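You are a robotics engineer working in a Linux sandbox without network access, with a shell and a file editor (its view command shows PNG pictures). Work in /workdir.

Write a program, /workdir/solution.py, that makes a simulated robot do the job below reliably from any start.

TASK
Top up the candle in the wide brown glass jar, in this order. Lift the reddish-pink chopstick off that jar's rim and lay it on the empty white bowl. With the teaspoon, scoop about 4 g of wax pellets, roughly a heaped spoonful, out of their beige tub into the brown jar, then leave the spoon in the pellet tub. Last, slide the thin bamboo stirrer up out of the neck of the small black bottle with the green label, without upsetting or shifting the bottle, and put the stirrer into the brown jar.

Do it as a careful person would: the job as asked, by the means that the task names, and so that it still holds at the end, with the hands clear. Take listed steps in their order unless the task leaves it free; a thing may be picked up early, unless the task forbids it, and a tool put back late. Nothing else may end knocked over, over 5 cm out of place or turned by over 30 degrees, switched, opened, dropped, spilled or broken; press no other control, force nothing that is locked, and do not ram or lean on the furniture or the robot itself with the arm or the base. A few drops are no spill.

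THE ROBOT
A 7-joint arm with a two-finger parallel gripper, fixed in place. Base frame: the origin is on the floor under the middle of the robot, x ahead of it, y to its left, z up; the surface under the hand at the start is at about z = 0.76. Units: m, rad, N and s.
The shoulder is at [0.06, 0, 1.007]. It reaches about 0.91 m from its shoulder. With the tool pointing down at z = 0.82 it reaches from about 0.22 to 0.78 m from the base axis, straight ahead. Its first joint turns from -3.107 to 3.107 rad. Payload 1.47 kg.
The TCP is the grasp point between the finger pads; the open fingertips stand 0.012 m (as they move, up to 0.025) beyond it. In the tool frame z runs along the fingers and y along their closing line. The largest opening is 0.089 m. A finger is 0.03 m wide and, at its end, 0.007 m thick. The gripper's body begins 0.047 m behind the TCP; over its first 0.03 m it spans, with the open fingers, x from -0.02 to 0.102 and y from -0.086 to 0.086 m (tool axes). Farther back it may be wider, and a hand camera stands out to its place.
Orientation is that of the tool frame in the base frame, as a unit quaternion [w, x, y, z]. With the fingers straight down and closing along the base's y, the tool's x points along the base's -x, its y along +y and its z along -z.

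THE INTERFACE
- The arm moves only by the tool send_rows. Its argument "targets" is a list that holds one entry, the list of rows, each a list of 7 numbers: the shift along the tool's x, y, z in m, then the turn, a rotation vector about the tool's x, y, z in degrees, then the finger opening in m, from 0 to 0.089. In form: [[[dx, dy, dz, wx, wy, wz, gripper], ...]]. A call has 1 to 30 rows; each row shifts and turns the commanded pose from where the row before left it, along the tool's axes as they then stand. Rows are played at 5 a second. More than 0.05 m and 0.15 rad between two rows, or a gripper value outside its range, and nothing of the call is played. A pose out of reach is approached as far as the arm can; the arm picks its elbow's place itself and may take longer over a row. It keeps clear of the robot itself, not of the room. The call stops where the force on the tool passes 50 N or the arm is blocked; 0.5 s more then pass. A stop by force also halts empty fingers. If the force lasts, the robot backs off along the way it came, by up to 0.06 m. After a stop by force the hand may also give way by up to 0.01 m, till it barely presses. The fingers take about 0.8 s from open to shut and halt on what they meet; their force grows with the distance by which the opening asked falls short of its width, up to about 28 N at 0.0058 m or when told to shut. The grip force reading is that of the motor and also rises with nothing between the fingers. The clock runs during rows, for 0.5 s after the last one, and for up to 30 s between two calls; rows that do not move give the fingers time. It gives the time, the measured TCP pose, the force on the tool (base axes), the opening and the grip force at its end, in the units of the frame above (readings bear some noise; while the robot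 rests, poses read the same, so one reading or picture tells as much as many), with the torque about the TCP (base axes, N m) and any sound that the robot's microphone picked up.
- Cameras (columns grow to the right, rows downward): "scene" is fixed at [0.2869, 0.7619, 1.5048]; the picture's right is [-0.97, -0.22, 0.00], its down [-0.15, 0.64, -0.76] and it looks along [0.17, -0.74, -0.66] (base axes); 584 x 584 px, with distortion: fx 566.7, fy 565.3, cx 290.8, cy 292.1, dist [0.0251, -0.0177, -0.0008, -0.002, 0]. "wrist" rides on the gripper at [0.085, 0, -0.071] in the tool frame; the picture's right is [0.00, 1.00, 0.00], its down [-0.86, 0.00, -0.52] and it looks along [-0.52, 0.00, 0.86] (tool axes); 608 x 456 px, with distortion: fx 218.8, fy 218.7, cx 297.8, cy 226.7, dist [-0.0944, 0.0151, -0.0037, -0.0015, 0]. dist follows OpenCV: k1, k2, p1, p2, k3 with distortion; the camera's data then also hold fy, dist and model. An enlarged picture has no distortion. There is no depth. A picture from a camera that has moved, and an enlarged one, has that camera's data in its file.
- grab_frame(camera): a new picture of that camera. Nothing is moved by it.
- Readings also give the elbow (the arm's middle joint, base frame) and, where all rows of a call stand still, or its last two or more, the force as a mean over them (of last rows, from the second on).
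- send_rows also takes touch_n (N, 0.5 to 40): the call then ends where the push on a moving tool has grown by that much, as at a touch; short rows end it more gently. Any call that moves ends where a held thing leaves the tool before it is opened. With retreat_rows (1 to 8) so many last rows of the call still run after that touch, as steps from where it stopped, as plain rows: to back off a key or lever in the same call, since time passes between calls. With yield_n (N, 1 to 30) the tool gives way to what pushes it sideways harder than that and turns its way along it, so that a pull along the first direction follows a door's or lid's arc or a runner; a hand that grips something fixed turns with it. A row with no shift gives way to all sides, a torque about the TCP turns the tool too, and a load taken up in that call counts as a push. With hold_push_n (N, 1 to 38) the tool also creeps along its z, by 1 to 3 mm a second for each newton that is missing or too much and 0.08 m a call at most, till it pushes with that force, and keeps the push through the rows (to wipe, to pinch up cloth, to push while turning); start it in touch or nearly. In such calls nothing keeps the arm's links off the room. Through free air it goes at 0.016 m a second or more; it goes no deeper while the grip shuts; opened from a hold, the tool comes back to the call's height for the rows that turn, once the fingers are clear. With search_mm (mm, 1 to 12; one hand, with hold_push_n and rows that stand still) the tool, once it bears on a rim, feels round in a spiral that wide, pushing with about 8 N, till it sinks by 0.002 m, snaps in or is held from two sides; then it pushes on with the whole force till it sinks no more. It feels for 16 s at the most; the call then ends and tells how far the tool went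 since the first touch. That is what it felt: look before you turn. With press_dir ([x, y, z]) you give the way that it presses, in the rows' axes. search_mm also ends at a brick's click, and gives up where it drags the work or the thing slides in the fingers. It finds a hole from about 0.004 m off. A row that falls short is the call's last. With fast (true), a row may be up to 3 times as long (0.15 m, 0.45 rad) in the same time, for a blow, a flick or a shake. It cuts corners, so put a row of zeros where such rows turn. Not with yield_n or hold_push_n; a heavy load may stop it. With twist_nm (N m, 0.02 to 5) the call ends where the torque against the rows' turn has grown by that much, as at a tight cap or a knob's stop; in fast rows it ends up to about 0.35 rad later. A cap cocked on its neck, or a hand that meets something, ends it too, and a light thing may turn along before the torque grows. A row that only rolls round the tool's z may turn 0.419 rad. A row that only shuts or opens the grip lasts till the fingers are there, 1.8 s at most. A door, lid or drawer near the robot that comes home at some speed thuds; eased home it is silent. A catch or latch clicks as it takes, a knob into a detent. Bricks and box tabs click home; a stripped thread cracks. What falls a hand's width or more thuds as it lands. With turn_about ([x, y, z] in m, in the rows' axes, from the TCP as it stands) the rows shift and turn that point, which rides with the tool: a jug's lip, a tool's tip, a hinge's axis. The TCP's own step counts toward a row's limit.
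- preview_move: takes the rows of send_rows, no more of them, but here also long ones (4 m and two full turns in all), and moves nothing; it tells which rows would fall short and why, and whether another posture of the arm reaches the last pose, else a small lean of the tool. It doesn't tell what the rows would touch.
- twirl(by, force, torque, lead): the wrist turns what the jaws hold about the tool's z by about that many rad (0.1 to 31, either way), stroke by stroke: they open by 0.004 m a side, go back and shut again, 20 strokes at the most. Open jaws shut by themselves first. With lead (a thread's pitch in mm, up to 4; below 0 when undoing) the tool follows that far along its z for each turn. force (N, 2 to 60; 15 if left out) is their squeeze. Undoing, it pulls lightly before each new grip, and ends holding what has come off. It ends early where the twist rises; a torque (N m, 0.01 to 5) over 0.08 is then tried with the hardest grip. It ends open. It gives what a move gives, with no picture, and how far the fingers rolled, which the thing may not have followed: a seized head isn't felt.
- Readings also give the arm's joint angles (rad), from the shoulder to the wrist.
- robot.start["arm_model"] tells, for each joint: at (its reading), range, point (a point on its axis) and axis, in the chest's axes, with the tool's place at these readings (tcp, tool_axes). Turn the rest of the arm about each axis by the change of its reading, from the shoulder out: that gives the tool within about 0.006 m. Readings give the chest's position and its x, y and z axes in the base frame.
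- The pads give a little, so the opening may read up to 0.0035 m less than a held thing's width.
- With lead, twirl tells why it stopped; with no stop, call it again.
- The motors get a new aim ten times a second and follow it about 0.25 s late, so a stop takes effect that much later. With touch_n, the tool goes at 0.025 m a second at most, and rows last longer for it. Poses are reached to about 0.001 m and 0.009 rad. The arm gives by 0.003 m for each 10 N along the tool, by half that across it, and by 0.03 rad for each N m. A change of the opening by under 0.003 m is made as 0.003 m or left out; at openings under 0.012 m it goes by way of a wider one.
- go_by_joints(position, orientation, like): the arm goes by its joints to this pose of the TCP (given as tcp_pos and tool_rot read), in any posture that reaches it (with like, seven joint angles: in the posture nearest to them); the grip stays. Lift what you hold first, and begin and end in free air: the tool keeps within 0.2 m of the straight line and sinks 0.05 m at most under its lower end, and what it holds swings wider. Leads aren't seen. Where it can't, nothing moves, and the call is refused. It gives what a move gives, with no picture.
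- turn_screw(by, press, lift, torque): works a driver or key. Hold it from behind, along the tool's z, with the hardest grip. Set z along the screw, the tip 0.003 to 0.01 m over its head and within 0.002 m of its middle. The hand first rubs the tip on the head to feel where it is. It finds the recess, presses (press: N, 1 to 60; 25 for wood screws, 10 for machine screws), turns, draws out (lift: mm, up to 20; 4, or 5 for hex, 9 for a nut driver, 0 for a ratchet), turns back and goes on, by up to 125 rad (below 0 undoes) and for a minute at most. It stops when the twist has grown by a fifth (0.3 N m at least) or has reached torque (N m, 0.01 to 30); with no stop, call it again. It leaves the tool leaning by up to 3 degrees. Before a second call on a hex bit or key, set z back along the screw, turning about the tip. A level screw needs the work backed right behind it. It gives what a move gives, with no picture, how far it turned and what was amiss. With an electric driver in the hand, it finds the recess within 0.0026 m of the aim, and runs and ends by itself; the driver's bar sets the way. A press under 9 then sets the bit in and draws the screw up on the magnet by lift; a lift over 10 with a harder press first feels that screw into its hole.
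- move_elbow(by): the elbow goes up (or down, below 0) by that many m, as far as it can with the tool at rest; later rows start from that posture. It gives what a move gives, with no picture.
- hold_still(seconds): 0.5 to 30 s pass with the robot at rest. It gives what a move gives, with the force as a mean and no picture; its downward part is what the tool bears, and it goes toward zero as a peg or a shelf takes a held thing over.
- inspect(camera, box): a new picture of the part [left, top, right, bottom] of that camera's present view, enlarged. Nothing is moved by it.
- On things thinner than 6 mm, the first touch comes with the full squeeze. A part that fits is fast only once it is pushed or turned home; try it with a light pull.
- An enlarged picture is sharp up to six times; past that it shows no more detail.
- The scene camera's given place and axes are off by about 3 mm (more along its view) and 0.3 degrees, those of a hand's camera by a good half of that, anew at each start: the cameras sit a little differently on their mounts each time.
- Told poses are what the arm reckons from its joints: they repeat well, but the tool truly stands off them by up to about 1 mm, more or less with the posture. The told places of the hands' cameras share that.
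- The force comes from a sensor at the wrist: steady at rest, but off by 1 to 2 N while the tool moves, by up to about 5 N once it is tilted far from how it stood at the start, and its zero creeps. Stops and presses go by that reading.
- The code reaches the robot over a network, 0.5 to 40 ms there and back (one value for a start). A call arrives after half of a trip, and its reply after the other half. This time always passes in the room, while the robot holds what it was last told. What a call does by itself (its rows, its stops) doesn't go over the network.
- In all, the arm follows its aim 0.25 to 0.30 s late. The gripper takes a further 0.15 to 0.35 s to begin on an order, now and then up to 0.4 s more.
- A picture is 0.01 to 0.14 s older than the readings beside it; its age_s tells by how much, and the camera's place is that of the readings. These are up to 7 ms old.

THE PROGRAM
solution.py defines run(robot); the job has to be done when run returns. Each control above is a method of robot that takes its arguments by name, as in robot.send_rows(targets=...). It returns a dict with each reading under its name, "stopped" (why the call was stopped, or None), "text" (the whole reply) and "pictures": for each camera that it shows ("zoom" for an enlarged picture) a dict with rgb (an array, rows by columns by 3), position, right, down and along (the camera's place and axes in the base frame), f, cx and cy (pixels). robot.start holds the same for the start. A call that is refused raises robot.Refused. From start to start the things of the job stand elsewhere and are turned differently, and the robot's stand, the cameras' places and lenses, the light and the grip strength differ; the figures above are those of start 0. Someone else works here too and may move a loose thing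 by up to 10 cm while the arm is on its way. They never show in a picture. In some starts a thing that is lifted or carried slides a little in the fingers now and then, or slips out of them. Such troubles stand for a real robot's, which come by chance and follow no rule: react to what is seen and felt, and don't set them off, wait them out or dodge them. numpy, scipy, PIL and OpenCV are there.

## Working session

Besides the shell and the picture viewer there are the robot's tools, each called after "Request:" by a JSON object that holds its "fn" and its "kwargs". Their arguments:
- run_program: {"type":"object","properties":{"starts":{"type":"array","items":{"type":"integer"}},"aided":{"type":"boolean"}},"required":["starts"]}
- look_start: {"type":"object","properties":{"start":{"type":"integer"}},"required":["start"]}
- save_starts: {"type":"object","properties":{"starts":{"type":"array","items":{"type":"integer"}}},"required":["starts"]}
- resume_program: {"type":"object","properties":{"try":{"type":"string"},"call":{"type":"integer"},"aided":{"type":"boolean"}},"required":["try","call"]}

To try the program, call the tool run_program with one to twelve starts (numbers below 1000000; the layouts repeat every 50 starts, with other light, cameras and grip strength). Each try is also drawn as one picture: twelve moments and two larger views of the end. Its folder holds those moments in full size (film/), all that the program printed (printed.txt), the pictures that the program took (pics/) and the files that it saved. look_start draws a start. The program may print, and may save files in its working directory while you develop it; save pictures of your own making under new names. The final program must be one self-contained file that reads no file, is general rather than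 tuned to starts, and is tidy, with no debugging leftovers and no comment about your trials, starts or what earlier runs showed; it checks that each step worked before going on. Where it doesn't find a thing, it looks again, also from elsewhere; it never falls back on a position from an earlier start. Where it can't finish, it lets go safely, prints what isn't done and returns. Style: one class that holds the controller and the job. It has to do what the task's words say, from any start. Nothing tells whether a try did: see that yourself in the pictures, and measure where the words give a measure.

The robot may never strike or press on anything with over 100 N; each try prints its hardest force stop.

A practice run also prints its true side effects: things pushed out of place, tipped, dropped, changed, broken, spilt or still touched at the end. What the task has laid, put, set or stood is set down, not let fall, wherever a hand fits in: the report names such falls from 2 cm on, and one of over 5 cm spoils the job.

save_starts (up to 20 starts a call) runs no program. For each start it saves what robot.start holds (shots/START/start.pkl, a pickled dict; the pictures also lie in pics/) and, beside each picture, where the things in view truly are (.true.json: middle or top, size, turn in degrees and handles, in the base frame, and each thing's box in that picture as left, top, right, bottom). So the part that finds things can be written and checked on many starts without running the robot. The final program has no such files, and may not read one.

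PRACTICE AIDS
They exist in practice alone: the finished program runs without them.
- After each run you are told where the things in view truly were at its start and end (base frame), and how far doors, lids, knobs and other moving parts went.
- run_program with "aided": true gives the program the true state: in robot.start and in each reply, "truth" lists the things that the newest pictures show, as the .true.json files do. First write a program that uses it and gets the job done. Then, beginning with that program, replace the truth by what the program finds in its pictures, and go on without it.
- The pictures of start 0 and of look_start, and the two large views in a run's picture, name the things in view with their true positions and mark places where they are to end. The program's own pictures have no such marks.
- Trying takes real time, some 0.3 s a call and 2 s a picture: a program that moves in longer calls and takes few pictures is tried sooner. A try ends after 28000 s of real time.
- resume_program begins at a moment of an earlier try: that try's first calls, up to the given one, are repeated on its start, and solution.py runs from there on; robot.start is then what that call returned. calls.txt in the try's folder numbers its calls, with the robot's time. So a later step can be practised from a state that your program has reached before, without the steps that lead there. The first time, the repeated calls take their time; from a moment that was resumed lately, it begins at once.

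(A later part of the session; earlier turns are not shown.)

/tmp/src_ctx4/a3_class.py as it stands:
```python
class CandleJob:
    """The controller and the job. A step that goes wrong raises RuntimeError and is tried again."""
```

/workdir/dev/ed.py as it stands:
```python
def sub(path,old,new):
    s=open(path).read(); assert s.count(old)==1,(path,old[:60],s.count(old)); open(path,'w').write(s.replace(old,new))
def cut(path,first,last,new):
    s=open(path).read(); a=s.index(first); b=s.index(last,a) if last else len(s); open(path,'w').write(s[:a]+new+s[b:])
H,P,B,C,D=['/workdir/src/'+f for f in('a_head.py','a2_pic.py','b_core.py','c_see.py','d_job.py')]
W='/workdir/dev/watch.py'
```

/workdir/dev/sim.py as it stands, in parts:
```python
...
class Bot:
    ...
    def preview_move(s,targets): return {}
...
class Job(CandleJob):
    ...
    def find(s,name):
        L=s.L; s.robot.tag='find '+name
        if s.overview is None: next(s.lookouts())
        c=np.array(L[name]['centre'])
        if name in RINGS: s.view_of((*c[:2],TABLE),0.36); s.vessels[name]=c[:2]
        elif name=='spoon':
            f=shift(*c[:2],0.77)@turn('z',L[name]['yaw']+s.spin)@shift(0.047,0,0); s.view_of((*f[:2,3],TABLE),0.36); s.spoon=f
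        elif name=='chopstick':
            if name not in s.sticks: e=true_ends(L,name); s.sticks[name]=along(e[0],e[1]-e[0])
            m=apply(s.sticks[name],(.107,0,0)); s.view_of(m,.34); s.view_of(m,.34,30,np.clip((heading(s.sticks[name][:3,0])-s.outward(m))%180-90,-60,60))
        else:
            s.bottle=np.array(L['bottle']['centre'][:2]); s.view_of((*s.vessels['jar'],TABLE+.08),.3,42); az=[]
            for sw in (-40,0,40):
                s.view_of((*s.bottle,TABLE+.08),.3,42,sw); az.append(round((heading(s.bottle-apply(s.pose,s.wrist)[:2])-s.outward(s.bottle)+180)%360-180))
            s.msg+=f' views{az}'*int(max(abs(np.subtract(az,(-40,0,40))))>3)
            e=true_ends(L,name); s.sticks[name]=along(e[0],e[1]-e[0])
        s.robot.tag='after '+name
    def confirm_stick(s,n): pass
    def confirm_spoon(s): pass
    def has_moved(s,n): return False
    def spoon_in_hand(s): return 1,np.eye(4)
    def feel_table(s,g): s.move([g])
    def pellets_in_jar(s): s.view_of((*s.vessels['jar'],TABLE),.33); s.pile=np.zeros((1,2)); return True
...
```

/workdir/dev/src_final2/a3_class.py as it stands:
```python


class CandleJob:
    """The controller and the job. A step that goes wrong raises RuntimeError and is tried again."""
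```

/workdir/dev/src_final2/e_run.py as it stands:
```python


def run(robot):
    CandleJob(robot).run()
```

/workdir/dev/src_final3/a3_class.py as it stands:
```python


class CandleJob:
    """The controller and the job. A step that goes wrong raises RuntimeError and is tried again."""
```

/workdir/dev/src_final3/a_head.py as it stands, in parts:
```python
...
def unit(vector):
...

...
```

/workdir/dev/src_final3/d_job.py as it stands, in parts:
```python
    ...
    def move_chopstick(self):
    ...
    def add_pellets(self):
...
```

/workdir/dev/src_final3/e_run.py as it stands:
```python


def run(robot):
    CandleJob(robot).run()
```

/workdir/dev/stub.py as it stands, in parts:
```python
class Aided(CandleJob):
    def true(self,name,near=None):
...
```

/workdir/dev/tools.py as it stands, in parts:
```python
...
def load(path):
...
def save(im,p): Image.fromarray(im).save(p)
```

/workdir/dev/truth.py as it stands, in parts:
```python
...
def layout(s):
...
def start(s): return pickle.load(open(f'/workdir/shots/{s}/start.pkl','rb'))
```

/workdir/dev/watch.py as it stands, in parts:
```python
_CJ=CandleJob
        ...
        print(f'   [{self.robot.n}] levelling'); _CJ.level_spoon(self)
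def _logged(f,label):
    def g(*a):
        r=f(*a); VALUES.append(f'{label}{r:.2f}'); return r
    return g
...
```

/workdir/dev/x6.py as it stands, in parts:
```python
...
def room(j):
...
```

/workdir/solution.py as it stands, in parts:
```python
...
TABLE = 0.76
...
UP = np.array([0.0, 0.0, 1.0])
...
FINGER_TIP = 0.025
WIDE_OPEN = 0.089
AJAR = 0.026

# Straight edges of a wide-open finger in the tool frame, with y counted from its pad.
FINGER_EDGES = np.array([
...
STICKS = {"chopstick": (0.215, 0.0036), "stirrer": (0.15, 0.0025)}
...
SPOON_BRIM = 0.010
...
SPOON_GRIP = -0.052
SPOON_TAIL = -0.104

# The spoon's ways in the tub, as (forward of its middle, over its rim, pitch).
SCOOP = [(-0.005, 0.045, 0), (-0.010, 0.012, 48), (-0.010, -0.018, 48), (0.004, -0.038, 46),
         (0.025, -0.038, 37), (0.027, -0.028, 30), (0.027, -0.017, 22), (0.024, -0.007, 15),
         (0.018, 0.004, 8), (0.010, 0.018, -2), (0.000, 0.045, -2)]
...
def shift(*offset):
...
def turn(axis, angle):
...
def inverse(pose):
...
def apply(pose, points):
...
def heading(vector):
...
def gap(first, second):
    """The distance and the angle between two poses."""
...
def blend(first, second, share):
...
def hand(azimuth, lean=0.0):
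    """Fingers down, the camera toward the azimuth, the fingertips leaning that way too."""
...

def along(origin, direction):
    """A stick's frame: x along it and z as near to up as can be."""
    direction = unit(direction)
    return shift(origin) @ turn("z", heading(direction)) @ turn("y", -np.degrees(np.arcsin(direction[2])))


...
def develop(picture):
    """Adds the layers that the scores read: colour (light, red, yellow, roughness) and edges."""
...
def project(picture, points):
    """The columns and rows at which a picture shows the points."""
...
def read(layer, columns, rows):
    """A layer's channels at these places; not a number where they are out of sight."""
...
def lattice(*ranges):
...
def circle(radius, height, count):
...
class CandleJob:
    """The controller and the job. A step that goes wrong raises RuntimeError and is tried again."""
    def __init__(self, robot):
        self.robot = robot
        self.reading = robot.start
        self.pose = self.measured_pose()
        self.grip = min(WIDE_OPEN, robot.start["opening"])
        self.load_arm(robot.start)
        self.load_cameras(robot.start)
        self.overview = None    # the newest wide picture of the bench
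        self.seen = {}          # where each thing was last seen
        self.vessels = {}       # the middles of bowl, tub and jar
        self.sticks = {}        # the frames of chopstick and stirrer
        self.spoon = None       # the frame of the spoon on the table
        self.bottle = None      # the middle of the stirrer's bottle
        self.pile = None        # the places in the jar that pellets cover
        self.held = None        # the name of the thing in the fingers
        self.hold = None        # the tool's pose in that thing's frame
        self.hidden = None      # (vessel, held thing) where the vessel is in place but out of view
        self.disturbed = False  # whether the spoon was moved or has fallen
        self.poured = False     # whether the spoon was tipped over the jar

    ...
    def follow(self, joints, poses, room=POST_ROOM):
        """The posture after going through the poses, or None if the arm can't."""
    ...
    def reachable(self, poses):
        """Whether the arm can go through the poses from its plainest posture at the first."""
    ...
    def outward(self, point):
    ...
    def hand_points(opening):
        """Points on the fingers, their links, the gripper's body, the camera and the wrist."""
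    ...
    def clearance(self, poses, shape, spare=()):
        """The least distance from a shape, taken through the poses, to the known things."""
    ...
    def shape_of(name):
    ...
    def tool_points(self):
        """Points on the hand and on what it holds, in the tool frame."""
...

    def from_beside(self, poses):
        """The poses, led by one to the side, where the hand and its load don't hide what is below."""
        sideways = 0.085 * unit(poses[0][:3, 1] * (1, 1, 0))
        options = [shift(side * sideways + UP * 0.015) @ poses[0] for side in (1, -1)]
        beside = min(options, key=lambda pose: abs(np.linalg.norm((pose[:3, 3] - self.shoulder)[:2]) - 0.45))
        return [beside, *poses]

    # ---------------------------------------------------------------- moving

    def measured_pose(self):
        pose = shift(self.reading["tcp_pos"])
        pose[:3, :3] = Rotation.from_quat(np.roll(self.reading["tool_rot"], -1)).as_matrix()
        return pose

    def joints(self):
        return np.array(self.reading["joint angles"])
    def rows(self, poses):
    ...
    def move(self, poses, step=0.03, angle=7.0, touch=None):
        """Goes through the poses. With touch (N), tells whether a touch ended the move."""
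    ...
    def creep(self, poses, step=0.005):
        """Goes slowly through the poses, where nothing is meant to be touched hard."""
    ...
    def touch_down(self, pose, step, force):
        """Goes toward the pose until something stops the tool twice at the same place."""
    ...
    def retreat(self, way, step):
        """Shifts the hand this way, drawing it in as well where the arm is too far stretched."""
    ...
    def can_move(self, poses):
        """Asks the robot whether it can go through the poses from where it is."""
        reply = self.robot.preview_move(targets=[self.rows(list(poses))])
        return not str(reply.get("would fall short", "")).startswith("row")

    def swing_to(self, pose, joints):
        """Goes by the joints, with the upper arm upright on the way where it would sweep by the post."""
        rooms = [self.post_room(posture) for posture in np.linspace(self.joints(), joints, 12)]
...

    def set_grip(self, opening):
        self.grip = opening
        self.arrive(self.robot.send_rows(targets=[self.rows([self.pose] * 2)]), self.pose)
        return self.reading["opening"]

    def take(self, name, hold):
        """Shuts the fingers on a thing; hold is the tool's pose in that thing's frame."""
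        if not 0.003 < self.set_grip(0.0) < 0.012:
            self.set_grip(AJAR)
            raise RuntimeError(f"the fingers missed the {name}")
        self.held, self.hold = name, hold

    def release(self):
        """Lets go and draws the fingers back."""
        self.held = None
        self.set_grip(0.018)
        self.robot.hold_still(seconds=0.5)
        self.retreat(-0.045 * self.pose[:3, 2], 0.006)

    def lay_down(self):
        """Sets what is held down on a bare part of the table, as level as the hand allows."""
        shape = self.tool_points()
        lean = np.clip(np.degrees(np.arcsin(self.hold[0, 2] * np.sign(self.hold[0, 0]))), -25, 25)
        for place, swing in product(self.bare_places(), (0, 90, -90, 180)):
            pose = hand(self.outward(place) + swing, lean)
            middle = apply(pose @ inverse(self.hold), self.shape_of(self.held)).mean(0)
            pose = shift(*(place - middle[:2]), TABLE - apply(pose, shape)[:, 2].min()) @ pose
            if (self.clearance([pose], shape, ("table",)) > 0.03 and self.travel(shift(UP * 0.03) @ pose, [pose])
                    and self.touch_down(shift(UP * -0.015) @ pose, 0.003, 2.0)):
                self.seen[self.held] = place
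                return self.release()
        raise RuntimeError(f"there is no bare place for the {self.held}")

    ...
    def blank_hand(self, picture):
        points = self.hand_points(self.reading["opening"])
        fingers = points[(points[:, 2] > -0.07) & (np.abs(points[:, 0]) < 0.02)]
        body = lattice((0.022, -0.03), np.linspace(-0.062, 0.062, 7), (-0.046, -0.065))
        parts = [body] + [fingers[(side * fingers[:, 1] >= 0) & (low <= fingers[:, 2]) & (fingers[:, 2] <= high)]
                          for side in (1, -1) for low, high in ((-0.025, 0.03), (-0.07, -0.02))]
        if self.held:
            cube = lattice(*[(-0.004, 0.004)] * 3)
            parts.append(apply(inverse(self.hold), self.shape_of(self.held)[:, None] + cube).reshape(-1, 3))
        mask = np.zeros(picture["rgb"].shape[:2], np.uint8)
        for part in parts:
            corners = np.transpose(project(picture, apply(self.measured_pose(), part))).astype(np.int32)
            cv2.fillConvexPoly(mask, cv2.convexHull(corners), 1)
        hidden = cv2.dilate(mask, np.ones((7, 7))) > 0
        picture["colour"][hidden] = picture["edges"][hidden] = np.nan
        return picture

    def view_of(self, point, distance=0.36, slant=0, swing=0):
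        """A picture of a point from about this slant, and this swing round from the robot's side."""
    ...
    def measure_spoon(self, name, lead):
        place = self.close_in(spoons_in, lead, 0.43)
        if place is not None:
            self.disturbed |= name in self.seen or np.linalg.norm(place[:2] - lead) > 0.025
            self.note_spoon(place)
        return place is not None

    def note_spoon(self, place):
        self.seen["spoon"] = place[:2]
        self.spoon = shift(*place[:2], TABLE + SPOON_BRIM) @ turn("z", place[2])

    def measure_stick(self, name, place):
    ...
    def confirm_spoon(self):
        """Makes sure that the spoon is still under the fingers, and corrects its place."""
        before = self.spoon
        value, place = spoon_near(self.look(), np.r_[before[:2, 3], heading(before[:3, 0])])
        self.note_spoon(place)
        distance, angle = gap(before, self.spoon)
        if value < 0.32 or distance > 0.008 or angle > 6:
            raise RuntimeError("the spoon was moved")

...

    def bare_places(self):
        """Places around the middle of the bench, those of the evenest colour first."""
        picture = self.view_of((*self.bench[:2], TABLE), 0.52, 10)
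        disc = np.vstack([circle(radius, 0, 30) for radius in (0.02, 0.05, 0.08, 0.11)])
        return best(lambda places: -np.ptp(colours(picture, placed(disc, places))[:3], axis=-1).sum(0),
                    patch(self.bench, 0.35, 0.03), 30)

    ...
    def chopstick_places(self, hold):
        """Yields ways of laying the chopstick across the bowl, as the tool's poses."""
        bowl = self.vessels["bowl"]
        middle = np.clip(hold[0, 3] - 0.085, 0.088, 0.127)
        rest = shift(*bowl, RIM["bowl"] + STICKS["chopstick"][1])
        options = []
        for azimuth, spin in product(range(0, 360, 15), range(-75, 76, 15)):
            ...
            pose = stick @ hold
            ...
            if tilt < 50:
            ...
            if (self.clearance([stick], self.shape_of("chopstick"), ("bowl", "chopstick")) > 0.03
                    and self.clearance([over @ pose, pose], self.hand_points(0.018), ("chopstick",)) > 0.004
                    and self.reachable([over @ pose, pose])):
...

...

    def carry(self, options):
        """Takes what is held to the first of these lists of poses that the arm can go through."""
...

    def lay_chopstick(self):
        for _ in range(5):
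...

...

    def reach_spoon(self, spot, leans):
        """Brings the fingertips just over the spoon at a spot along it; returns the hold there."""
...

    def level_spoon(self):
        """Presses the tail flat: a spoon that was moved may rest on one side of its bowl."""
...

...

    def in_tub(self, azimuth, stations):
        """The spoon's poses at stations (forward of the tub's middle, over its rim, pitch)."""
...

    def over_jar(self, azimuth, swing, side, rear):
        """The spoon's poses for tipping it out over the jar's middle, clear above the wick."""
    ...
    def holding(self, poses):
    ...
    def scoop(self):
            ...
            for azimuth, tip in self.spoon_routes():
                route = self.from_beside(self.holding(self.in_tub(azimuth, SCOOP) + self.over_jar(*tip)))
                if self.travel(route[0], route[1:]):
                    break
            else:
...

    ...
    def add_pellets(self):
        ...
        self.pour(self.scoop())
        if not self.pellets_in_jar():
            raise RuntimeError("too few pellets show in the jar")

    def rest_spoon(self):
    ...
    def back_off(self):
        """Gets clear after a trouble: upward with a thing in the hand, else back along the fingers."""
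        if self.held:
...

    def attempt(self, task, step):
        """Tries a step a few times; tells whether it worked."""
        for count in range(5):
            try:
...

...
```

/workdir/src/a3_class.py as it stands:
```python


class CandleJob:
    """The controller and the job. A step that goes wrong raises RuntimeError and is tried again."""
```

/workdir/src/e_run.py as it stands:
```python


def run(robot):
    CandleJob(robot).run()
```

```bash
cd /workdir; cat dev/pv.py dev/truth.py | head -70; cat runs/032*/printed.txt | head -30; python3 - <<'E'
import json
for c in ('scene','wrist'):
    for t in json.load(open(f'/workdir/shots/28/pics/000_{c}.true.json'))['things']: print(c,t['name'],t['centre'],t.get('size'),t.get('yaw'))
E
```

```text
import sys,time; sys.path.insert(0,'/workdir/dev')
from data import *; from truth import layout,start,K
exec(''.join(open('/workdir/src/'+f).read() for f in ('a_head.py','a2_pic.py','a3_class.py','b_core.py','c_see.py','d_job.py')))
def shots(cam,S=range(50)):
    for s in S:
        st=start(s); p=dict(st['pictures'][cam]); p['file']=f'/workdir/shots/{s}/pics/000_{cam}.png'
        yield f'{cam}{s}',p,dict(truth=layout(s),tag=cam,tcp_pos=st['tcp_pos'],tool_rot=st['tool_rot'],opening=st['opening'],held=None)
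def visible(p,c,m=25):
    u,v=project(p,np.array(c,float)[None]); H,W=p['rgb'].shape[:2]
    return m<u[0]<W-m and m<v[0]<(H-m if p['f']>300 else 300)
J=CandleJob(type('R',(),{'start':start(0)})())
import functools,re
@functools.cache
def camerr(s): return CandleJob(type('R',(),{'start':start(s)})()).camera_error
def prep(p,e,mask=True):
    p=develop(p); J.reading=e; J.held=None
    s=int(re.search(r'(?:start|shots/)(\d+)',p['file']).group(1))
    if 'scene' not in p['file'] and s<50: p['position']=p['position']+J.measured_pose()[:3,:3]@camerr(s)
    if mask and (p['f']<300): J.blank_hand(p)
    return p
def bench(lab):
    s=int(''.join(c for c in lab.split(':')[0].split('start')[-1] if c.isdigit())); sc=start(s%50)['pictures']['scene']
    return np.array(sc['position'])+np.array(sc['along'])*(TABLE-sc['position'][2])/sc['along'][2]
import warnings; warnings.simplefilter('ignore')
def true_ends(t,name):
    T=t[name]; c=np.array(T['centre']); L=STICKS[name][0]
    if name=='chopstick': d=turn('z',T['yaw'])[:3,0]
    else:
        o=[turn('z',T['yaw'])[:3,:3]@np.array([s*np.cos(np.radians(T['tilt'])),0,np.sin(np.radians(abs(T['tilt'])))]) for s in(1,-1)]
        d=max(o,key=lambda d:d[:2]@(c[:2]-np.array(t['bottle']['centre'][:2])))
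    return np.array([c-d*L/2,c+d*L/2])
import json,pickle,numpy as np
K={'amber candle jar':'jar','bamboo stirrer':'stirrer','oil bottle':'bottle','rosewood chopstick':'chopstick','teaspoon':'spoon','wax pellet tub':'tub','weighing bowl':'bowl'}
def layout(s):
    th={}
    for c in ('scene','wrist'):
        for t in json.load(open(f'/workdir/shots/{s%50}/pics/000_{c}.true.json'))['things']:
            if t['name'] in K: th[K[t['name']]]=t
    return th
def start(s): return pickle.load(open(f'/workdir/shots/{s}/start.pkl','rb'))
start open 0.026 tipz 252.5 tilt 176 yaw 58.0 [0.489, -0.129, 0.768] [0.14, 0.029, 0.014] F [0.2, -0.4, 0.7]
[ 0.488  -0.1305  0.77  ] 57.875
touch -0.045 True open 0.0 tipz 3.0 tilt 173 yaw 58.0 [0.489, -0.13, 0.765] [0.14, 0.029, 0.014] F [-0.7, -0.4, 1.2]
off open 0.0 tipz 30.1 tilt 176 yaw 58.0 [0.489, -0.129, 0.768] [0.14, 0.029, 0.014] F [-0.3, 0.0, 0.7]
touch -0.1 True open 0.0 tipz 4.5 tilt 173 yaw 58.0 [0.489, -0.13, 0.765] [0.14, 0.029, 0.014] F [-0.2, 0.0, 1.2]
off open 0.0 tipz 30.6 tilt 176 yaw 58.0 [0.489, -0.129, 0.768] [0.14, 0.029, 0.014] F [0.1, 0.0, 0.5]
touch 0.0 True open 0.0 tipz 11.8 tilt 176 yaw 58.0 [0.49, -0.129, 0.768] [0.14, 0.029, 0.014] F [-0.2, -0.2, 1.5]
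off open 0.0 tipz 30.4 tilt 176 yaw 58.0 [0.49, -0.129, 0.768] [0.14, 0.029, 0.014] F [0.4, -0.4, 0.6]
ready open 0.016 tipz 60.2 tilt 176 yaw 58.0 [0.49, -0.129, 0.768] [0.14, 0.029, 0.014] F [-0.9, -0.4, 1.8]
table True open 0.016 tipz 6.7 tilt 176 yaw 58.0 [0.49, -0.129, 0.768] [0.14, 0.029, 0.014] F [-1.0, -0.2, 1.8]
shut open 0.0036 tipz 6.6 tilt 122 yaw 64.0 [0.491, -0.13, 0.774] [0.14, 0.029, 0.014] F [-1.2, -0.5, 1.3]
lifted open 0.0036 tipz 19.8 tilt 122 yaw 64.0 [0.491, -0.13, 0.787] [0.14, 0.029, 0.014] F [-0.7, -0.2, 1.0]
rolled open 0.0036 tipz 20.0 tilt 53 yaw 61.0 [0.485, -0.127, 0.785] [0.14, 0.029, 0.014] F [0.7, -0.2, 0.3]
down open 0.0036 tipz 9.3 tilt 52 yaw 61.0 [0.485, -0.127, 0.775] [0.14, 0.029, 0.014] F [1.0, -0.2, 0.4]
open open 0.016 tipz 9.4 tilt 18 yaw 65.0 [0.484, -0.127, 0.767] [0.14, 0.029, 0.014] F [0.8, -0.1, 0.1]
end open 0.016 tipz 44.3 tilt 18 yaw 65.0 [0.484, -0.127, 0.767] [0.14, 0.029, 0.014] F [0.7, -0.5, 0.4]
scene rosewood chopstick [0.602, -0.334, 0.843] [0.215, 0.008, 0.008] 78.0
scene weighing bowl [0.583, -0.518, 0.788] [0.128, 0.128, 0.056] -77.0
scene teaspoon [0.246, -0.101, 0.767] [0.14, 0.029, 0.014] -111.0
scene wax pellet tub [0.386, -0.117, 0.804] [0.114, 0.114, 0.088] -53.0
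scene amber candle jar [0.609, -0.357, 0.817] [0.124, 0.123, 0.113] -90.0
scene bamboo stirrer [0.762, -0.135, 0.838] [0.15, 0.005, 0.005] 78.0
scene oil bottle [0.763, -0.129, 0.79] [0.026, 0.026, 0.06] -102.0
wrist rosewood chopstick [0.602, -0.334, 0.843] [0.215, 0.008, 0.008] 78.0
wrist weighing bowl [0.583, -0.518, 0.788] [0.128, 0.128, 0.056] -77.0
wrist teaspoon [0.246, -0.101, 0.767] [0.14, 0.029, 0.014] -111.0
wrist wax pellet tub [0.386, -0.117, 0.804] [0.114, 0.114, 0.088] -53.0
wrist amber candle jar [0.609, -0.357, 0.817] [0.124, 0.123, 0.113] -90.0
wrist bamboo stirrer [0.762, -0.135, 0.838] [0.15, 0.005, 0.005] 78.0
wrist oil bottle [0.763, -0.129, 0.79] [0.026, 0.026, 0.06] -102.0
```

View /workdir/shots/28/pics/000_scene.png

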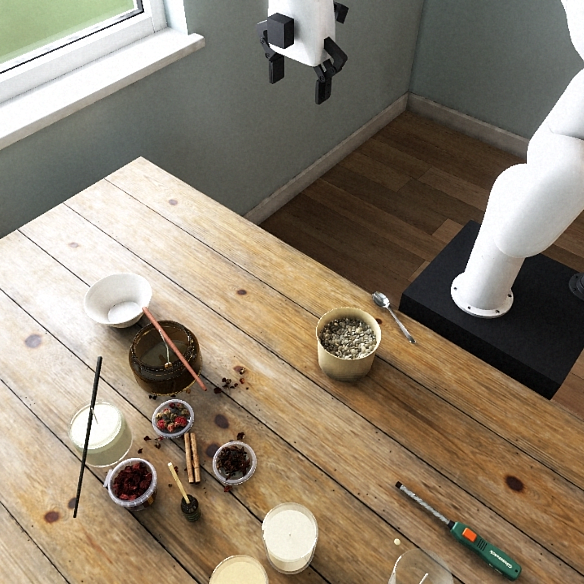

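```bash
cd /workdir
python3 - <<'E'
exec(open('dev/ed.py').read())
import re
sub(H,"AJAR = 0.026\n","AJAR = 0.026\nNARROW = 0.018\n")
sub(H,"""SPOON_TAIL = -0.104
""","""
# Holds on the lying spoon as (spot along it, lean, azimuth, roll), the best first: to use it, to press
# its tail, to turn it over, and to draw it away from a vessel.
GRASPS = [(SPOON_GRIP, lean, 0, 0) for lean in (5, 0, 10, 15, -5)]
TAILS = [(-0.104, lean, 0, 0) for lean in (0, 5, 10)]
ROLLED = [(-0.087, 0, azimuth, roll) for azimuth, roll in product((0, 180), (30, -30))]
SLANTED = [(spot, lean, azimuth, 0) for lean, spot, azimuth in
           product((0, 15, 30, 40, 50), (-0.065, -0.055, -0.075, -0.104), (0, 180))]
""")
sub(H,'''def along(origin, direction):''','''def spoon_hold(spot, lean, azimuth, roll):
    """The tool's pose in the lying spoon's frame, with the fingers down on the table at a spot along it."""
    heel = np.abs(np.sin(np.radians([lean, roll]))) @ (0.016, 0.0145)
    return shift(spot, 0, heel - SPOON_BRIM) @ turn("x", roll) @ hand(azimuth, lean) @ shift(0, 0, -FINGER_TIP)


def along(origin, direction):''')
for f in (B,D):
    s=open(f).read(); s=s.replace("hand_points(0.018)","hand_points(NARROW)").replace("set_grip(0.018)","set_grip(NARROW)"); open(f,'w').write(s)
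E
grep -n "0\.018" src/*.py
cat > dev/t13.py <<'E'
from pv import *
from PIL import Image,ImageDraw
def places(L):
    corners=np.array([L[k]['centre'][:2] for k in('jar','tub','bowl','spoon')]); 
    sh=lattice(*[np.arange(5)]*4); sh=sh[sh.sum(1)==4]/4
    sh=lattice(*[np.arange(7)]*4); sh=sh[sh.sum(1)==6]/6
    P=0.85*sh@corners+0.15*corners[0]
    return P[np.linalg.norm(P[:,None]-corners[:3],axis=2).min(1)>0.12]
ims=[]
for s in range(50):
    L=layout(s); P=places(L); p=develop(start(s)['pictures']['scene']); im=Image.fromarray(p['rgb']); d=ImageDraw.Draw(im)
    u,v=project(p,np.insert(P,2,TABLE,axis=1))
    for a,b in zip(u,v): d.ellipse((a-3,b-3,a+3,b+3),fill='blue')
    d.text((5,5),f'{s} n{len(P)}',fill='red'); ims.append(im.resize((292,292))); print(len(P),end=' ')
for k in range(2):
    M=Image.new('RGB',(292*5,292*5))
    for i,im in enumerate(ims[25*k:25*k+25]): M.paste(im,(292*(i%5),292*(i//5)))
    M.save(f'/workdir/dev/m{k+1}.png')
E
cd dev; OMP_NUM_THREADS=1 python3 t13.py
```

```text
src/a_head.py:23:NARROW = 0.018
src/a_head.py:79:SCOOP = [(-0.005, 0.045, 0), (-0.010, 0.012, 48), (-0.010, -0.018, 48), (0.004, -0.038, 46),
src/a_head.py:81:         (0.018, 0.004, 8), (0.010, 0.018, -2), (0.000, 0.045, -2)]
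8 33 17 45 24 33 27 15 26 35 47 3 33 31 3 33 31 50 26 4 42 41 29 40 25 19 41 40 26 35 38 45 2 44 13 20 48 27 36 35 28 50 39 46 44 34 43 28 44 33 
```

View /workdir/dev/m1.png

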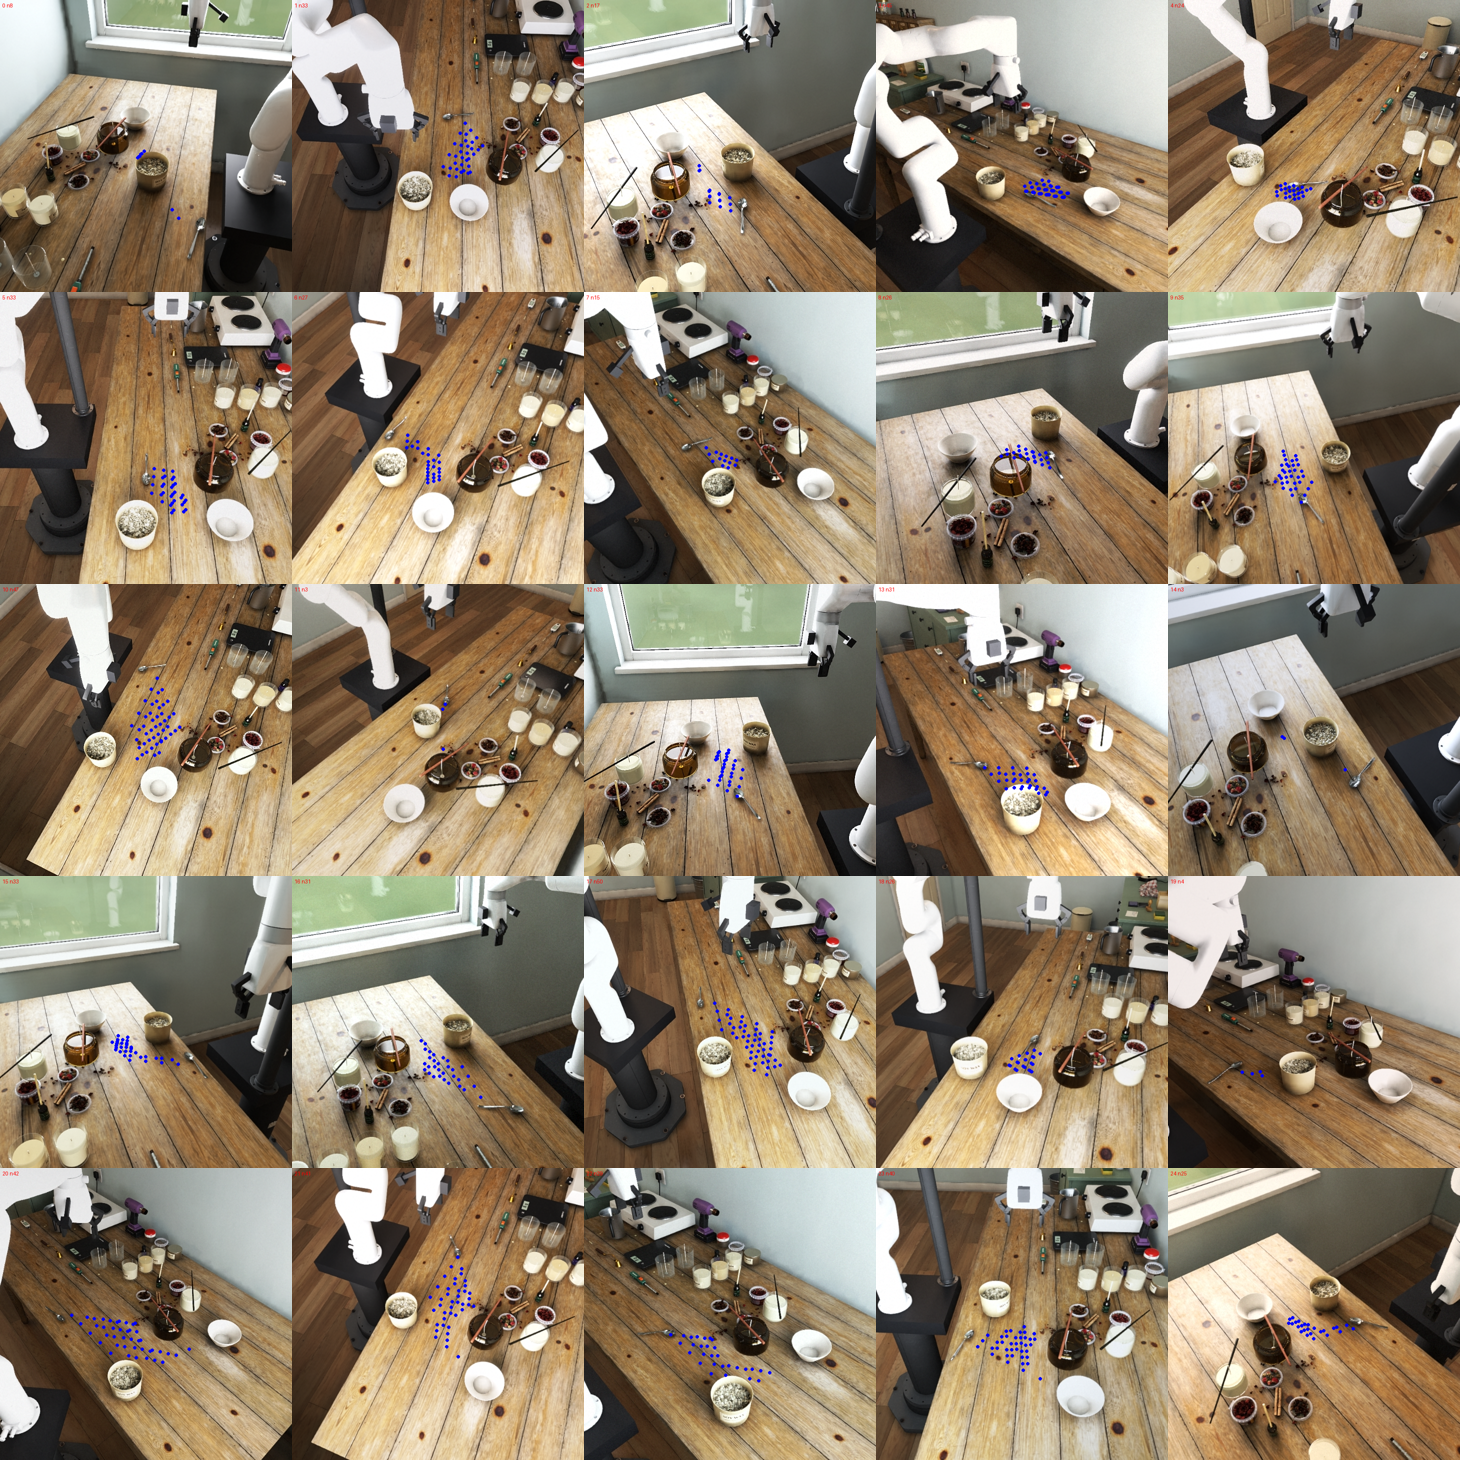

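```bash
cd /workdir; python3 - <<'E'
exec(open('dev/ed.py').read())
# ---- head
cut(H,"def spoon_hold(","def along(",'''def spun(pose, angle):
    """The pose, turned about the plumb line through it."""
    return shift(pose[:3, 3]) @ turn("z", angle) @ shift(-pose[:3, 3]) @ pose


def lying(place):
    """The frame of a spoon that lies at a place (x, y, azimuth)."""
    return shift(*place[:2], TABLE + SPOON_BRIM) @ turn("z", place[2])


def place_of(frame):
    return np.r_[frame[:2, 3], heading(frame[:3, 0])]


def spoon_hold(spot, lean, azimuth, roll):
    """The tool's pose in the lying spoon's frame, with the fingers down on the table at a spot along it."""
    heel = np.abs(np.sin(np.radians([lean, roll]))) @ (0.016, 0.0145)
    return (shift(spot, 0, heel - SPOON_BRIM) @ turn("z", azimuth) @ turn("x", roll)
            @ hand(0, lean) @ shift(0, 0, -FINGER_TIP))


''')
# ---- core
sub(B,"""        self.bottle = None      # the middle""","""        self.spoon_places = []  # all the places where it has lain
        self.bottle = None      # the middle""")
sub(B,"# whether the spoon was moved or has fallen","# whether the spoon may be the wrong way up or askew")
cut(B,"        beside = min(options","    # ---------------------------------------------------------------- moving",'''        beside = min(options, key=lambda pose: np.linalg.norm(pose[:2, 3] - self.vessels["jar"])
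                     + abs(np.linalg.norm((pose[:3, 3] - self.shoulder)[:2]) - 0.45))
        return [beside, *poses]

    def low_way(self, goal):
        """A straight way to the goal, no higher than the known things demand; a stick turns the short way."""
        start, shape = self.pose, self.tool_points()
        unwound = np.degrees(self.joints()[6]) + self.outward(goal[:3, 3]) - self.outward(start[:3, 3])
        wish = 0.0 if self.held in STICKS else unwound
        swing = wish + (heading(goal[:3, 1]) - heading(start[:3, 1]) - wish + 180) % 360 - 180
        level = shift(UP * max(0.0, start[2, 3] - goal[2, 3])) @ spun(goal, -swing)
        way = [spun(blend(start, level, share), share * swing) for share in np.linspace(0, 1, 9)]
        lifts = [next((lift for lift in np.arange(0, 0.15, 0.015)
                       if self.clearance(shift(UP * lift) @ np.array(leg), shape) > 0.025), 0.15)
                 for leg in zip(way, way[1:])]
        return [shift(UP * lift) @ pose for lift, pose in zip(np.maximum([0, *lifts], [*lifts, 0]), way)] + [goal]

    def bare_places(self):
        """Places between the things of the job, which are sure to be on the table; the nearest first."""
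        vessels = np.array(list(self.vessels.values()))
        corners = np.array([*vessels, *self.spoon_places[:1], *self.spoon_places[-1:]])
        shares = lattice(*[np.arange(7)] * len(corners))
        places = 0.85 * shares[shares.sum(1) == 6] @ corners / 6 + 0.15 * self.vessels["jar"]
        places = np.unique(np.round(places / 0.02), axis=0) * 0.02
        places = places[np.linalg.norm(places[:, None] - vessels, axis=2).min(1) > 0.11]
        return places[np.argsort(np.linalg.norm(places - self.pose[:2, 3], axis=1))]

''')
sub(B,'''        reply = self.robot.preview_move(targets=[self.rows(list(poses))])
''','''        try:
            reply = self.robot.preview_move(targets=[self.rows(list(poses))])
        except self.robot.Refused:
            return False
''')
sub(B,'''    def set_grip(self, opening):''','''    def ferry(self, poses):
        """Takes what is held to the first of the poses, low if it can be, so that a slip is a short fall."""
        way = self.low_way(poses[0])
        if self.follow(self.joints(), way + poses[1:]) is None or not self.can_move(way + poses[1:]):
            return self.travel(poses[0], poses[1:])
        self.move(way, 0.02, 5.0)
        return True

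    def carry(self, options):
        """Takes what is held to the first of these lists of poses that the arm can go through."""
        for poses in options:
            if self.ferry(poses):
                return poses
        raise RuntimeError(f"there is no way to take the {self.held} on")

    def set_grip(self, opening):''')
sub(B,"0.003 < self.set_grip(0.0)","0.002 < self.set_grip(0.0)")
cut(B,"    def lay_down(self):",None,'''    def lay_down(self, roll=0.0, suits=lambda frame: True):
        """Sets what is held down on a bare place that suits: level as far as can be, the hand at this roll."""
        shape = np.vstack([self.tool_points(), self.hand_points(NARROW)])
        middle = apply(inverse(self.hold), self.shape_of(self.held)).mean(0)
        lean = max(np.degrees(np.arcsin(self.hold[0, 2] * np.sign(self.hold[0, 0]))), -25)
        low = turn("z", heading(self.pose[:3, 1]) + 90) @ turn("x", roll) @ hand(0, lean) @ shift(-middle)
        low = shift(0, 0, TABLE - apply(low, shape)[:, 2].min()) @ low
        options = (shift(*place, 0) @ turn("z", swing) @ low
                   for place, swing in product(self.bare_places(), sorted(range(-150, 181, 30), key=abs)))
        poses = self.carry([shift(UP * 0.03) @ pose, pose] for pose in options
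                           if self.clearance([pose], shape, ("table",)) > 0.02 and self.reachable([pose])
                           and suits(pose @ inverse(self.hold)))
        self.move(poses[1:], 0.002, touch=3.0)
        self.seen[self.held] = apply(self.pose, middle)[:2]
        self.release()
''')
# ---- see
sub(C,'''        self.spoon = shift(*place[:2], TABLE + SPOON_BRIM) @ turn("z", place[2])
''','''        self.spoon = lying(place)
''')
sub(C,'''            self.note_spoon(place)
        return place is not None''','''            self.spoon_places.append(place[:2])
            self.note_spoon(place)
        return place is not None''')
sub(C,"np.r_[before[:2, 3], heading(before[:3, 0])]","place_of(before)")
cut(C,"\n    def bare_places(self):",None,"")
# ---- job
cut(D,"    def carry(self, options):","    def lay_chopstick","")
cut(D,"    def reach_spoon(self","    def in_tub(",'''    def has_room(self, grasp, opening, margin):
        """Whether the hand can come straight down to this pose."""
        way = [shift(UP * 0.12) @ grasp, grasp]
        return self.clearance(way, self.hand_points(opening), ("table",)) > margin and self.reachable(way)

    def lies_free(self, spoon, kinds, margin):
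        """Whether a spoon that lies there leaves room for a hold of each of these kinds."""
        return all(any(self.has_room(lying(place_of(spoon)) @ spoon_hold(*option), AJAR, margin)
                       for option in options) for options in kinds)

    def reach_spoon(self, options, opening):
        """Brings the fingertips just over the spoon, for the first hold that has room; returns that option."""
        self.set_grip(opening)
        for option in options:
            hold = spoon_hold(*option)
            grasp = self.spoon @ hold
            if self.has_room(grasp, opening, 0.004) and self.travel(shift(UP * 0.07) @ grasp, [grasp]):
                in_sight = option in GRASPS + TAILS
                if in_sight:
                    self.confirm_spoon()
                self.creep([shift(UP * 0.018) @ self.spoon @ hold])
                if in_sight:
                    self.confirm_spoon()
                return option
        raise RuntimeError("the spoon can't be reached")

    def press_spoon(self, options):
        """Presses lightly on the spoon with shut fingers; returns how high over the table they stopped."""
        hold = spoon_hold(*self.reach_spoon(options, 0.0))
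        self.move([shift(UP * -0.004) @ self.spoon @ hold], 0.0015, touch=3.0)
        height = (self.pose - self.spoon @ hold)[2, 3]
        self.move([shift(UP * 0.03) @ self.pose], 0.004)
        return height

    def grip_spoon(self, options, opening):
        option = self.reach_spoon(options, opening)
        self.feel_table(self.spoon @ spoon_hold(*option))
        self.take("spoon", shift(UP * 0.0005) @ spoon_hold(*option))
        return option

    def lay_spoon_anew(self, options):
        """Lays the spoon where there is room. A rolled hand tips it on edge, and rolling back turns it over."""
        *_, roll = self.grip_spoon(options, NARROW)
        slides = [shift(way) @ self.pose for way in circle(0.03, 0.008, 12)]
        self.move([max(slides, key=lambda pose: self.clearance([pose], self.tool_points(), ("table",))
                       * (self.follow(self.joints(), [pose]) is not None))], 0.004)
        self.lay_down(-4 / 3 * roll, lambda spoon: self.lies_free(spoon, (GRASPS, TAILS, ROLLED), 0.012))
        self.find("spoon")

    def right_spoon(self):
        """Sees to it that the spoon lies free, hollow side up (its neck then arches high) and level."""
        for _ in range(4):
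            if not self.lies_free(self.spoon, (GRASPS, TAILS), 0.006):
                self.lay_spoon_anew(SLANTED)
            elif self.press_spoon(GRASPS) < 0.006:
                self.lay_spoon_anew(ROLLED + SLANTED)
            else:
                self.press_spoon(TAILS)
                self.disturbed = False
                return
        raise RuntimeError("the spoon doesn't lie right")

    def pick_spoon(self):
        self.find("spoon")
        if self.disturbed:
            self.right_spoon()
        self.grip_spoon(GRASPS, AJAR)
        grasp = self.pose
        self.move([shift(UP * 0.01) @ grasp], 0.004)
        self.move([shift(UP * 0.045) @ grasp], 0.012)
        value, change = self.spoon_in_hand()
        if value < 0.36 or gap(np.eye(4), change)[0] > 0.014 or self.reading["opening"] < 0.005:
            self.touch_down(grasp, 0.004, 3.0)
            self.release()
            raise RuntimeError("the spoon doesn't sit right in the fingers")

''')
sub(D,'''                route = self.from_beside(self.holding(self.in_tub(azimuth, SCOOP) + self.over_jar(*tip)))
                if self.travel(route[0], route[1:]):
''','''                if self.ferry(self.from_beside(self.holding(self.in_tub(azimuth, SCOOP) + self.over_jar(*tip)))):
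''')
sub(D,'''        if not self.pellets_in_jar():
            raise''','''        if not self.pellets_in_jar():
            self.disturbed = True
            raise''')
sub(D,'''        if self.held:
            self.retreat(UP * 0.05, 0.005)
        else:''','''        if self.held == "spoon" and self.disturbed:
            self.lay_down()
        elif self.held:
            self.retreat(UP * 0.05, 0.005)
        else:''')
sub(D,'''"""Gets clear after a trouble: upward with a thing in the hand, else back along the fingers."""''','''"""Gets clear after a trouble; a spoon whose hold is in doubt is laid down, to be taken anew."""''')
sub(D,"for count in range(5):","for count in range(8):")
cut(W,"    def level_spoon(self):","def _logged",'''    def press_spoon(self,o):
        h=_CJ.press_spoon(self,o); print(f'   [{self.robot.n}] press u={o[0][0]} height {h*1000:.1f} truth tilt',self.robot.truth.get('spoon',{}).get('tilt')); return h
    def grip_spoon(self,o,op):
        r=_CJ.grip_spoon(self,o,op)
        if r!=GRASPS[0]: print(f'   [{self.robot.n}] grip {r} opening',self.reading['opening'])
        return r
    def ferry(self,poses):
        self.low=True; r=_CJ.ferry(self,poses)
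        if not self.low and self.held=='spoon': print(f'   [{self.robot.n}] ferry by free air {r}')
        return r
    def travel(self,*a):
        self.low=False; return _CJ.travel(self,*a)
    def lay_down(self,*a):
        _CJ.lay_down(self,*a); print(f'   [{self.robot.n}] laid down',np.round(self.seen.get('spoon',0),3))
''')
E
cp solution.py /tmp/keep.py; dev/build.sh src/e_run.py; python3 dev/lint.py; cp /tmp/keep.py solution.py
python3 - <<'E'
exec(open('/workdir/dev/ed.py').read())
S='/workdir/dev/sim.py'
sub(S,"    def confirm_stick(s,n): pass\n","""    def ferry(s,poses):
        s.low=True; z=s.pose[2,3]; n=len(s.robot.log); w=s.low_way(poses[0]); r=CandleJob.ferry(s,poses)
        rot=sum(gap(a,b)[1] for a,b in zip(w,w[1:]))
        s.msg+=f" {s.held[:2]}:{'low' if s.low else 'AIR'}{rot:.0f}/{100*(max(p[2,3] for p in w)-max(z,poses[0][2,3])):.0f}"; return r
    def travel(s,*a): s.low=False; return CandleJob.travel(s,*a)
    def confirm_stick(s,n): pass
""")
sub(S,"s.view_of((*f[:2,3],TABLE),0.36); s.spoon=f","s.view_of((*f[:2,3],TABLE),0.36); s.spoon=f; s.spoon_places.append(f[:2,3])")
E
cd dev; (OMP_NUM_THREADS=1 python3 sim.py "range(0,25)" > o1.txt &  OMP_NUM_THREADS=1 python3 sim.py "range(25,50)" > o2.txt; wait); cat o1.txt o2.txt | sed -E 's/ go [0-9.]+ sweep / /; s/ j2.* n[0-9]+ / /'
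```

```text
unused ['__init__']
never read set() undefined attr set()
undefined set()
lines 1530 long [] trailing []
blank [] [86, 174]
0 0.185 x0 rows 0.146  short 0 t1 ch:low103/0 sp:low41/0 sp:low24/0 st:low38/0
1 0.147 x0 rows 0.147  short 0 t4 ch:low118/0 sp:low110/0 sp:low24/0 st:low25/0
2 0.128 x0 rows 0.170  short 0 t1 ch:low102/0 sp:low48/0 sp:low24/0 st:low25/0
3 0.121 x0 rows 0.212  short 0 t1 ch:low88/0 sp:AIR64/0 sp:AIR24/0 st:low40/0
4 0.122 x0 rows 0.129  short 0 t1 ch:low88/0 sp:low52/0 sp:low24/0 st:low42/0
5 0.128 x0 rows 0.128  short 0 t1 ch:AIR102/0 ch:AIR87/0 ch:AIR72/0 ch:AIR118/0 sp:low128/0 sp:low24/0 st:low25/0
6 0.130 x0 rows 0.133  short 0 t1 ch:low103/0 sp:low17/0 sp:low24/0 st:low33/0
7 0.135 x0 rows 0.156  short 0 t2 ch:low119/0 sp:low210/0 sp:low26/0 st:low33/0
8 0.167 x0 rows 0.166  short 0 t1 ch:low133/0 sp:low48/0 sp:low24/0 st:low42/0
9 0.141 x0 rows 0.173  short 0 t1 ch:low88/0 sp:low10/0 sp:low24/0 st:low36/0
10 0.111 x0 rows 0.173  short 0 t1 ch:low88/0 sp:low169/0 sp:low24/0 st:low29/0
11 0.130 x0 rows 0.123  short 0 t1 ch:low103/0 sp:low85/0 sp:low24/0 st:low40/0
12 0.126 x0 rows 0.126  short 0 t1 ch:low88/0 sp:low25/0 sp:low24/0 st:low42/0
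13 0.141 x0 rows 0.196  short 0 t1 ch:low118/0 sp:low36/0 sp:low24/0 st:low38/0
14 0.141 x0 rows 0.195  short 0 t1 ch:low88/0 sp:low103/0 sp:low24/0 st:low38/0
15 0.136 x1 rows 0.167  short 0 t2 ch:low103/0 sp:low17/0 sp:low24/0 st:low25/0
16 0.134 x0 rows 0.173  short 0 t2 ch:low119/0 sp:low228/0 sp:low24/0 st:low42/0
17 0.210 x0 rows 0.235  short 1 t2 ch:low103/0 sp:low21/0 sp:low24/0 st:low45/0
18 0.141 x0 rows 0.196  short 0 t1 ch:low88/0 sp:low152/0 sp:low24/0 st:low36/0
19 0.159 x0 rows 0.159  short 0 t1 ch:low103/0 sp:low32/0 sp:low24/0 st:low40/0
20 0.126 x0 rows 0.130  short 0 t1 ch:low102/0 sp:low132/0 sp:AIR24/0 st:low32/0
21 0.113 x0 rows 0.148  short 0 t1 ch:AIR118/0 ch:AIR103/0 ch:low88/0 sp:low21/0 sp:low24/0 st:low31/0
22 0.130 x0 rows 0.148  short 0 t1 ch:low118/0 sp:low26/0 sp:low24/0 st:low42/0
23 0.141 x0 rows 0.139  short 0 t2 ch:AIR121/0 ch:AIR106/0 ch:AIR125/0 sp:low146/0 sp:low24/0 st:low36/0
24 0.136 x0 rows 0.183  short 1 t2 ch:low103/0 sp:low18/0 sp:low24/0 st:low25/0
25 0.136 x0 rows 0.183  short 0 t3 ch:low103/0 sp:low43/0 sp:low24/0 st:low25/0
26 0.147 x0 rows 0.141  short 0 t5 ch:AIR125/0 sp:AIR59/0 sp:low24/0 st:low25/0
27 0.229 x0 rows 0.225  short 0 t1 ch:AIR103/0 ch:AIR88/0 ch:AIR74/0 ch:AIR121/0 sp:low156/0 sp:low24/0 st:low32/0
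28 0.128 x0 rows 0.159  short 0 t1 ch:low102/0 sp:low23/0 sp:AIR24/0 st:low42/0
29 0.136 x0 rows 0.173  short 0 t1 ch:low88/0 sp:low89/0 sp:low50/0 st:low29/0
30 0.120 x0 rows 0.129  short 0 t1 ch:low88/0 sp:low37/0 sp:low24/0 st:low42/0
31 0.233 x0 rows 0.225  short 0 t1 ch:low103/0 sp:low15/0 sp:low24/0 st:low44/0
32 0.110 x0 rows 0.129  short 0 t1 ch:low103/0 sp:low71/0 sp:low24/0 st:low29/0
33 0.128 x0 rows 0.160  short 0 t3 ch:AIR135/0 sp:low185/0 sp:low24/0 st:low24/0
34 0.169 x0 rows 0.173  short 0 t1 ch:low103/0 sp:low15/0 sp:low24/0 st:low42/0
35 0.147 x0 rows 0.193  short 0 t4 ch:AIR103/0 ch:AIR88/0 ch:AIR74/0 ch:AIR59/0 ch:AIR106/0 sp:low22/0 sp:low24/0 st:low25/0
36 0.129 x0 rows 0.115 after spoon short 0 t1 ch:low88/0 sp:low80/0 sp:AIR24/0 st:low40/0
37 0.155 x0 rows 0.158  short 0 t1 ch:low103/0 sp:low156/0 sp:low24/0 st:low40/0
38 0.141 x0 rows 0.196  short 0 t1 ch:low103/0 sp:low3/0 sp:low24/0 st:low36/0
39 0.128 x0 rows 0.170  short 0 t2 ch:AIR72/0 ch:AIR118/0 sp:low212/0 sp:low24/0 st:low25/0
40 0.141 x0 rows 0.171  short 0 t1 ch:low88/0 sp:low54/0 sp:low24/0 st:low36/0
41 0.222 x0 rows 0.225  short 0 t1 ch:low103/0 sp:low204/0 sp:low24/0 st:low44/0
42 0.130 x0 rows 0.143  short 0 t1 ch:AIR88/0 ch:AIR74/0 ch:AIR59/0 ch:AIR106/0 sp:AIR147/0 sp:low28/0 st:low36/0
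43 0.141 x0 rows 0.131  short 0 t1 ch:low103/0 sp:low43/0 sp:low24/0 st:low36/0
44 0.177 x0 rows 0.159  short 0 t1 ch:low133/0 sp:low162/0 sp:low24/0 st:low42/0
45 0.141 x0 rows 0.181  short 0 t1 ch:low103/0 sp:low49/0 sp:low24/0 st:low36/0
46 0.129 x0 rows 0.129  short 0 t1 ch:AIR73/0 ch:low119/0 sp:AIR104/0 sp:low24/0 st:low42/0
47 0.144 x0 rows 0.159  short 0 t1 ch:low103/0 sp:low12/0 sp:low24/0 st:low42/0
48 0.116 x0 rows 0.131  short 0 t1 ch:low88/0 sp:low138/0 sp:low24/0 st:low42/0
49 0.128 x0 rows 0.186  short 0 t1 ch:low102/0 sp:low42/0 sp:low24/0 st:low24/0
```

```bash
cd /workdir
cat > dev/t14.py <<'E'
import sim,pv; from sim import *
import collections
rng=np.random.default_rng(int(sys.argv[1])); cnt=collections.Counter()
class R(Job):
    def find(s,name):
        if name!='spoon': return Job.find(s,name)
        s.view_of((*s.true[:2],TABLE),0.36); s.spoon=lying(s.true); s.spoon_places.append(s.true[:2]); s.disturbed=True
    def press_spoon(s,o):
        Job.press_spoon(s,o); return 0.003 if s.belly else 0.011
    def grip_spoon(s,o,op):
        r=Job.grip_spoon(s,o,op); s.msg+=f' {r}'
        if r[3]: s.belly=not s.belly
        return r
    def release(s):
        if s.held=='spoon': s.true=place_of(s.pose@inverse(s.hold))
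        Job.release(s)
for it in range(int(sys.argv[2])):
    n=rng.integers(50); L=layout(n); b=Bot(start(n)); j=R(b); b.j=j; j.L=L; j.msg=''; j.spin=0
    j.move_chopstick(); j.msg=''
    home=np.array(L['spoon']['centre'][:2]); j.spoon_places.append(home)
    while True:
        c=home+rng.uniform()*(j.vessels['tub']-home)*rng.integers(2)+rng.uniform(0,.1)*unit(rng.normal(size=2)); yaw=L['spoon']['yaw']+rng.uniform(-180,180)
        f=lying((*c,yaw))@shift(.047,0,0); room=j.clearance([f],j.shape_of('spoon'),('table',))
        inside=min(np.linalg.norm(apply(f,j.shape_of('spoon'))[:,:2]-v,axis=1).min() for v in j.vessels.values())<0.052
        if room>0.002 and not inside and np.linalg.norm(c-(.06,0))>.17: break
    j.true=place_of(f); j.belly=bel=bool(rng.integers(2)); t0=time.time()
    try: j.add_pellets(); ok='ok' if not j.belly else 'BELLY'
    except RuntimeError as e: ok=str(e)
    cnt[ok]+=1
    if ok!='ok' or time.time()-t0>8: print(n,f'room {room:.3f} r {np.linalg.norm(c-(.06,0)):.2f} belly {bel} t{time.time()-t0:.0f}',ok,j.msg[:150],flush=True)
print(cnt)
E
cd dev; (OMP_NUM_THREADS=1 timeout 550 python3 t14.py 1 80 > o1.txt 2>&1 &  OMP_NUM_THREADS=1 timeout 550 python3 t14.py 2 80 > o2.txt 2>&1; wait); cat o1.txt o2.txt
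```

```text
Counter({'ok': 80})
Counter({'ok': 80})
```

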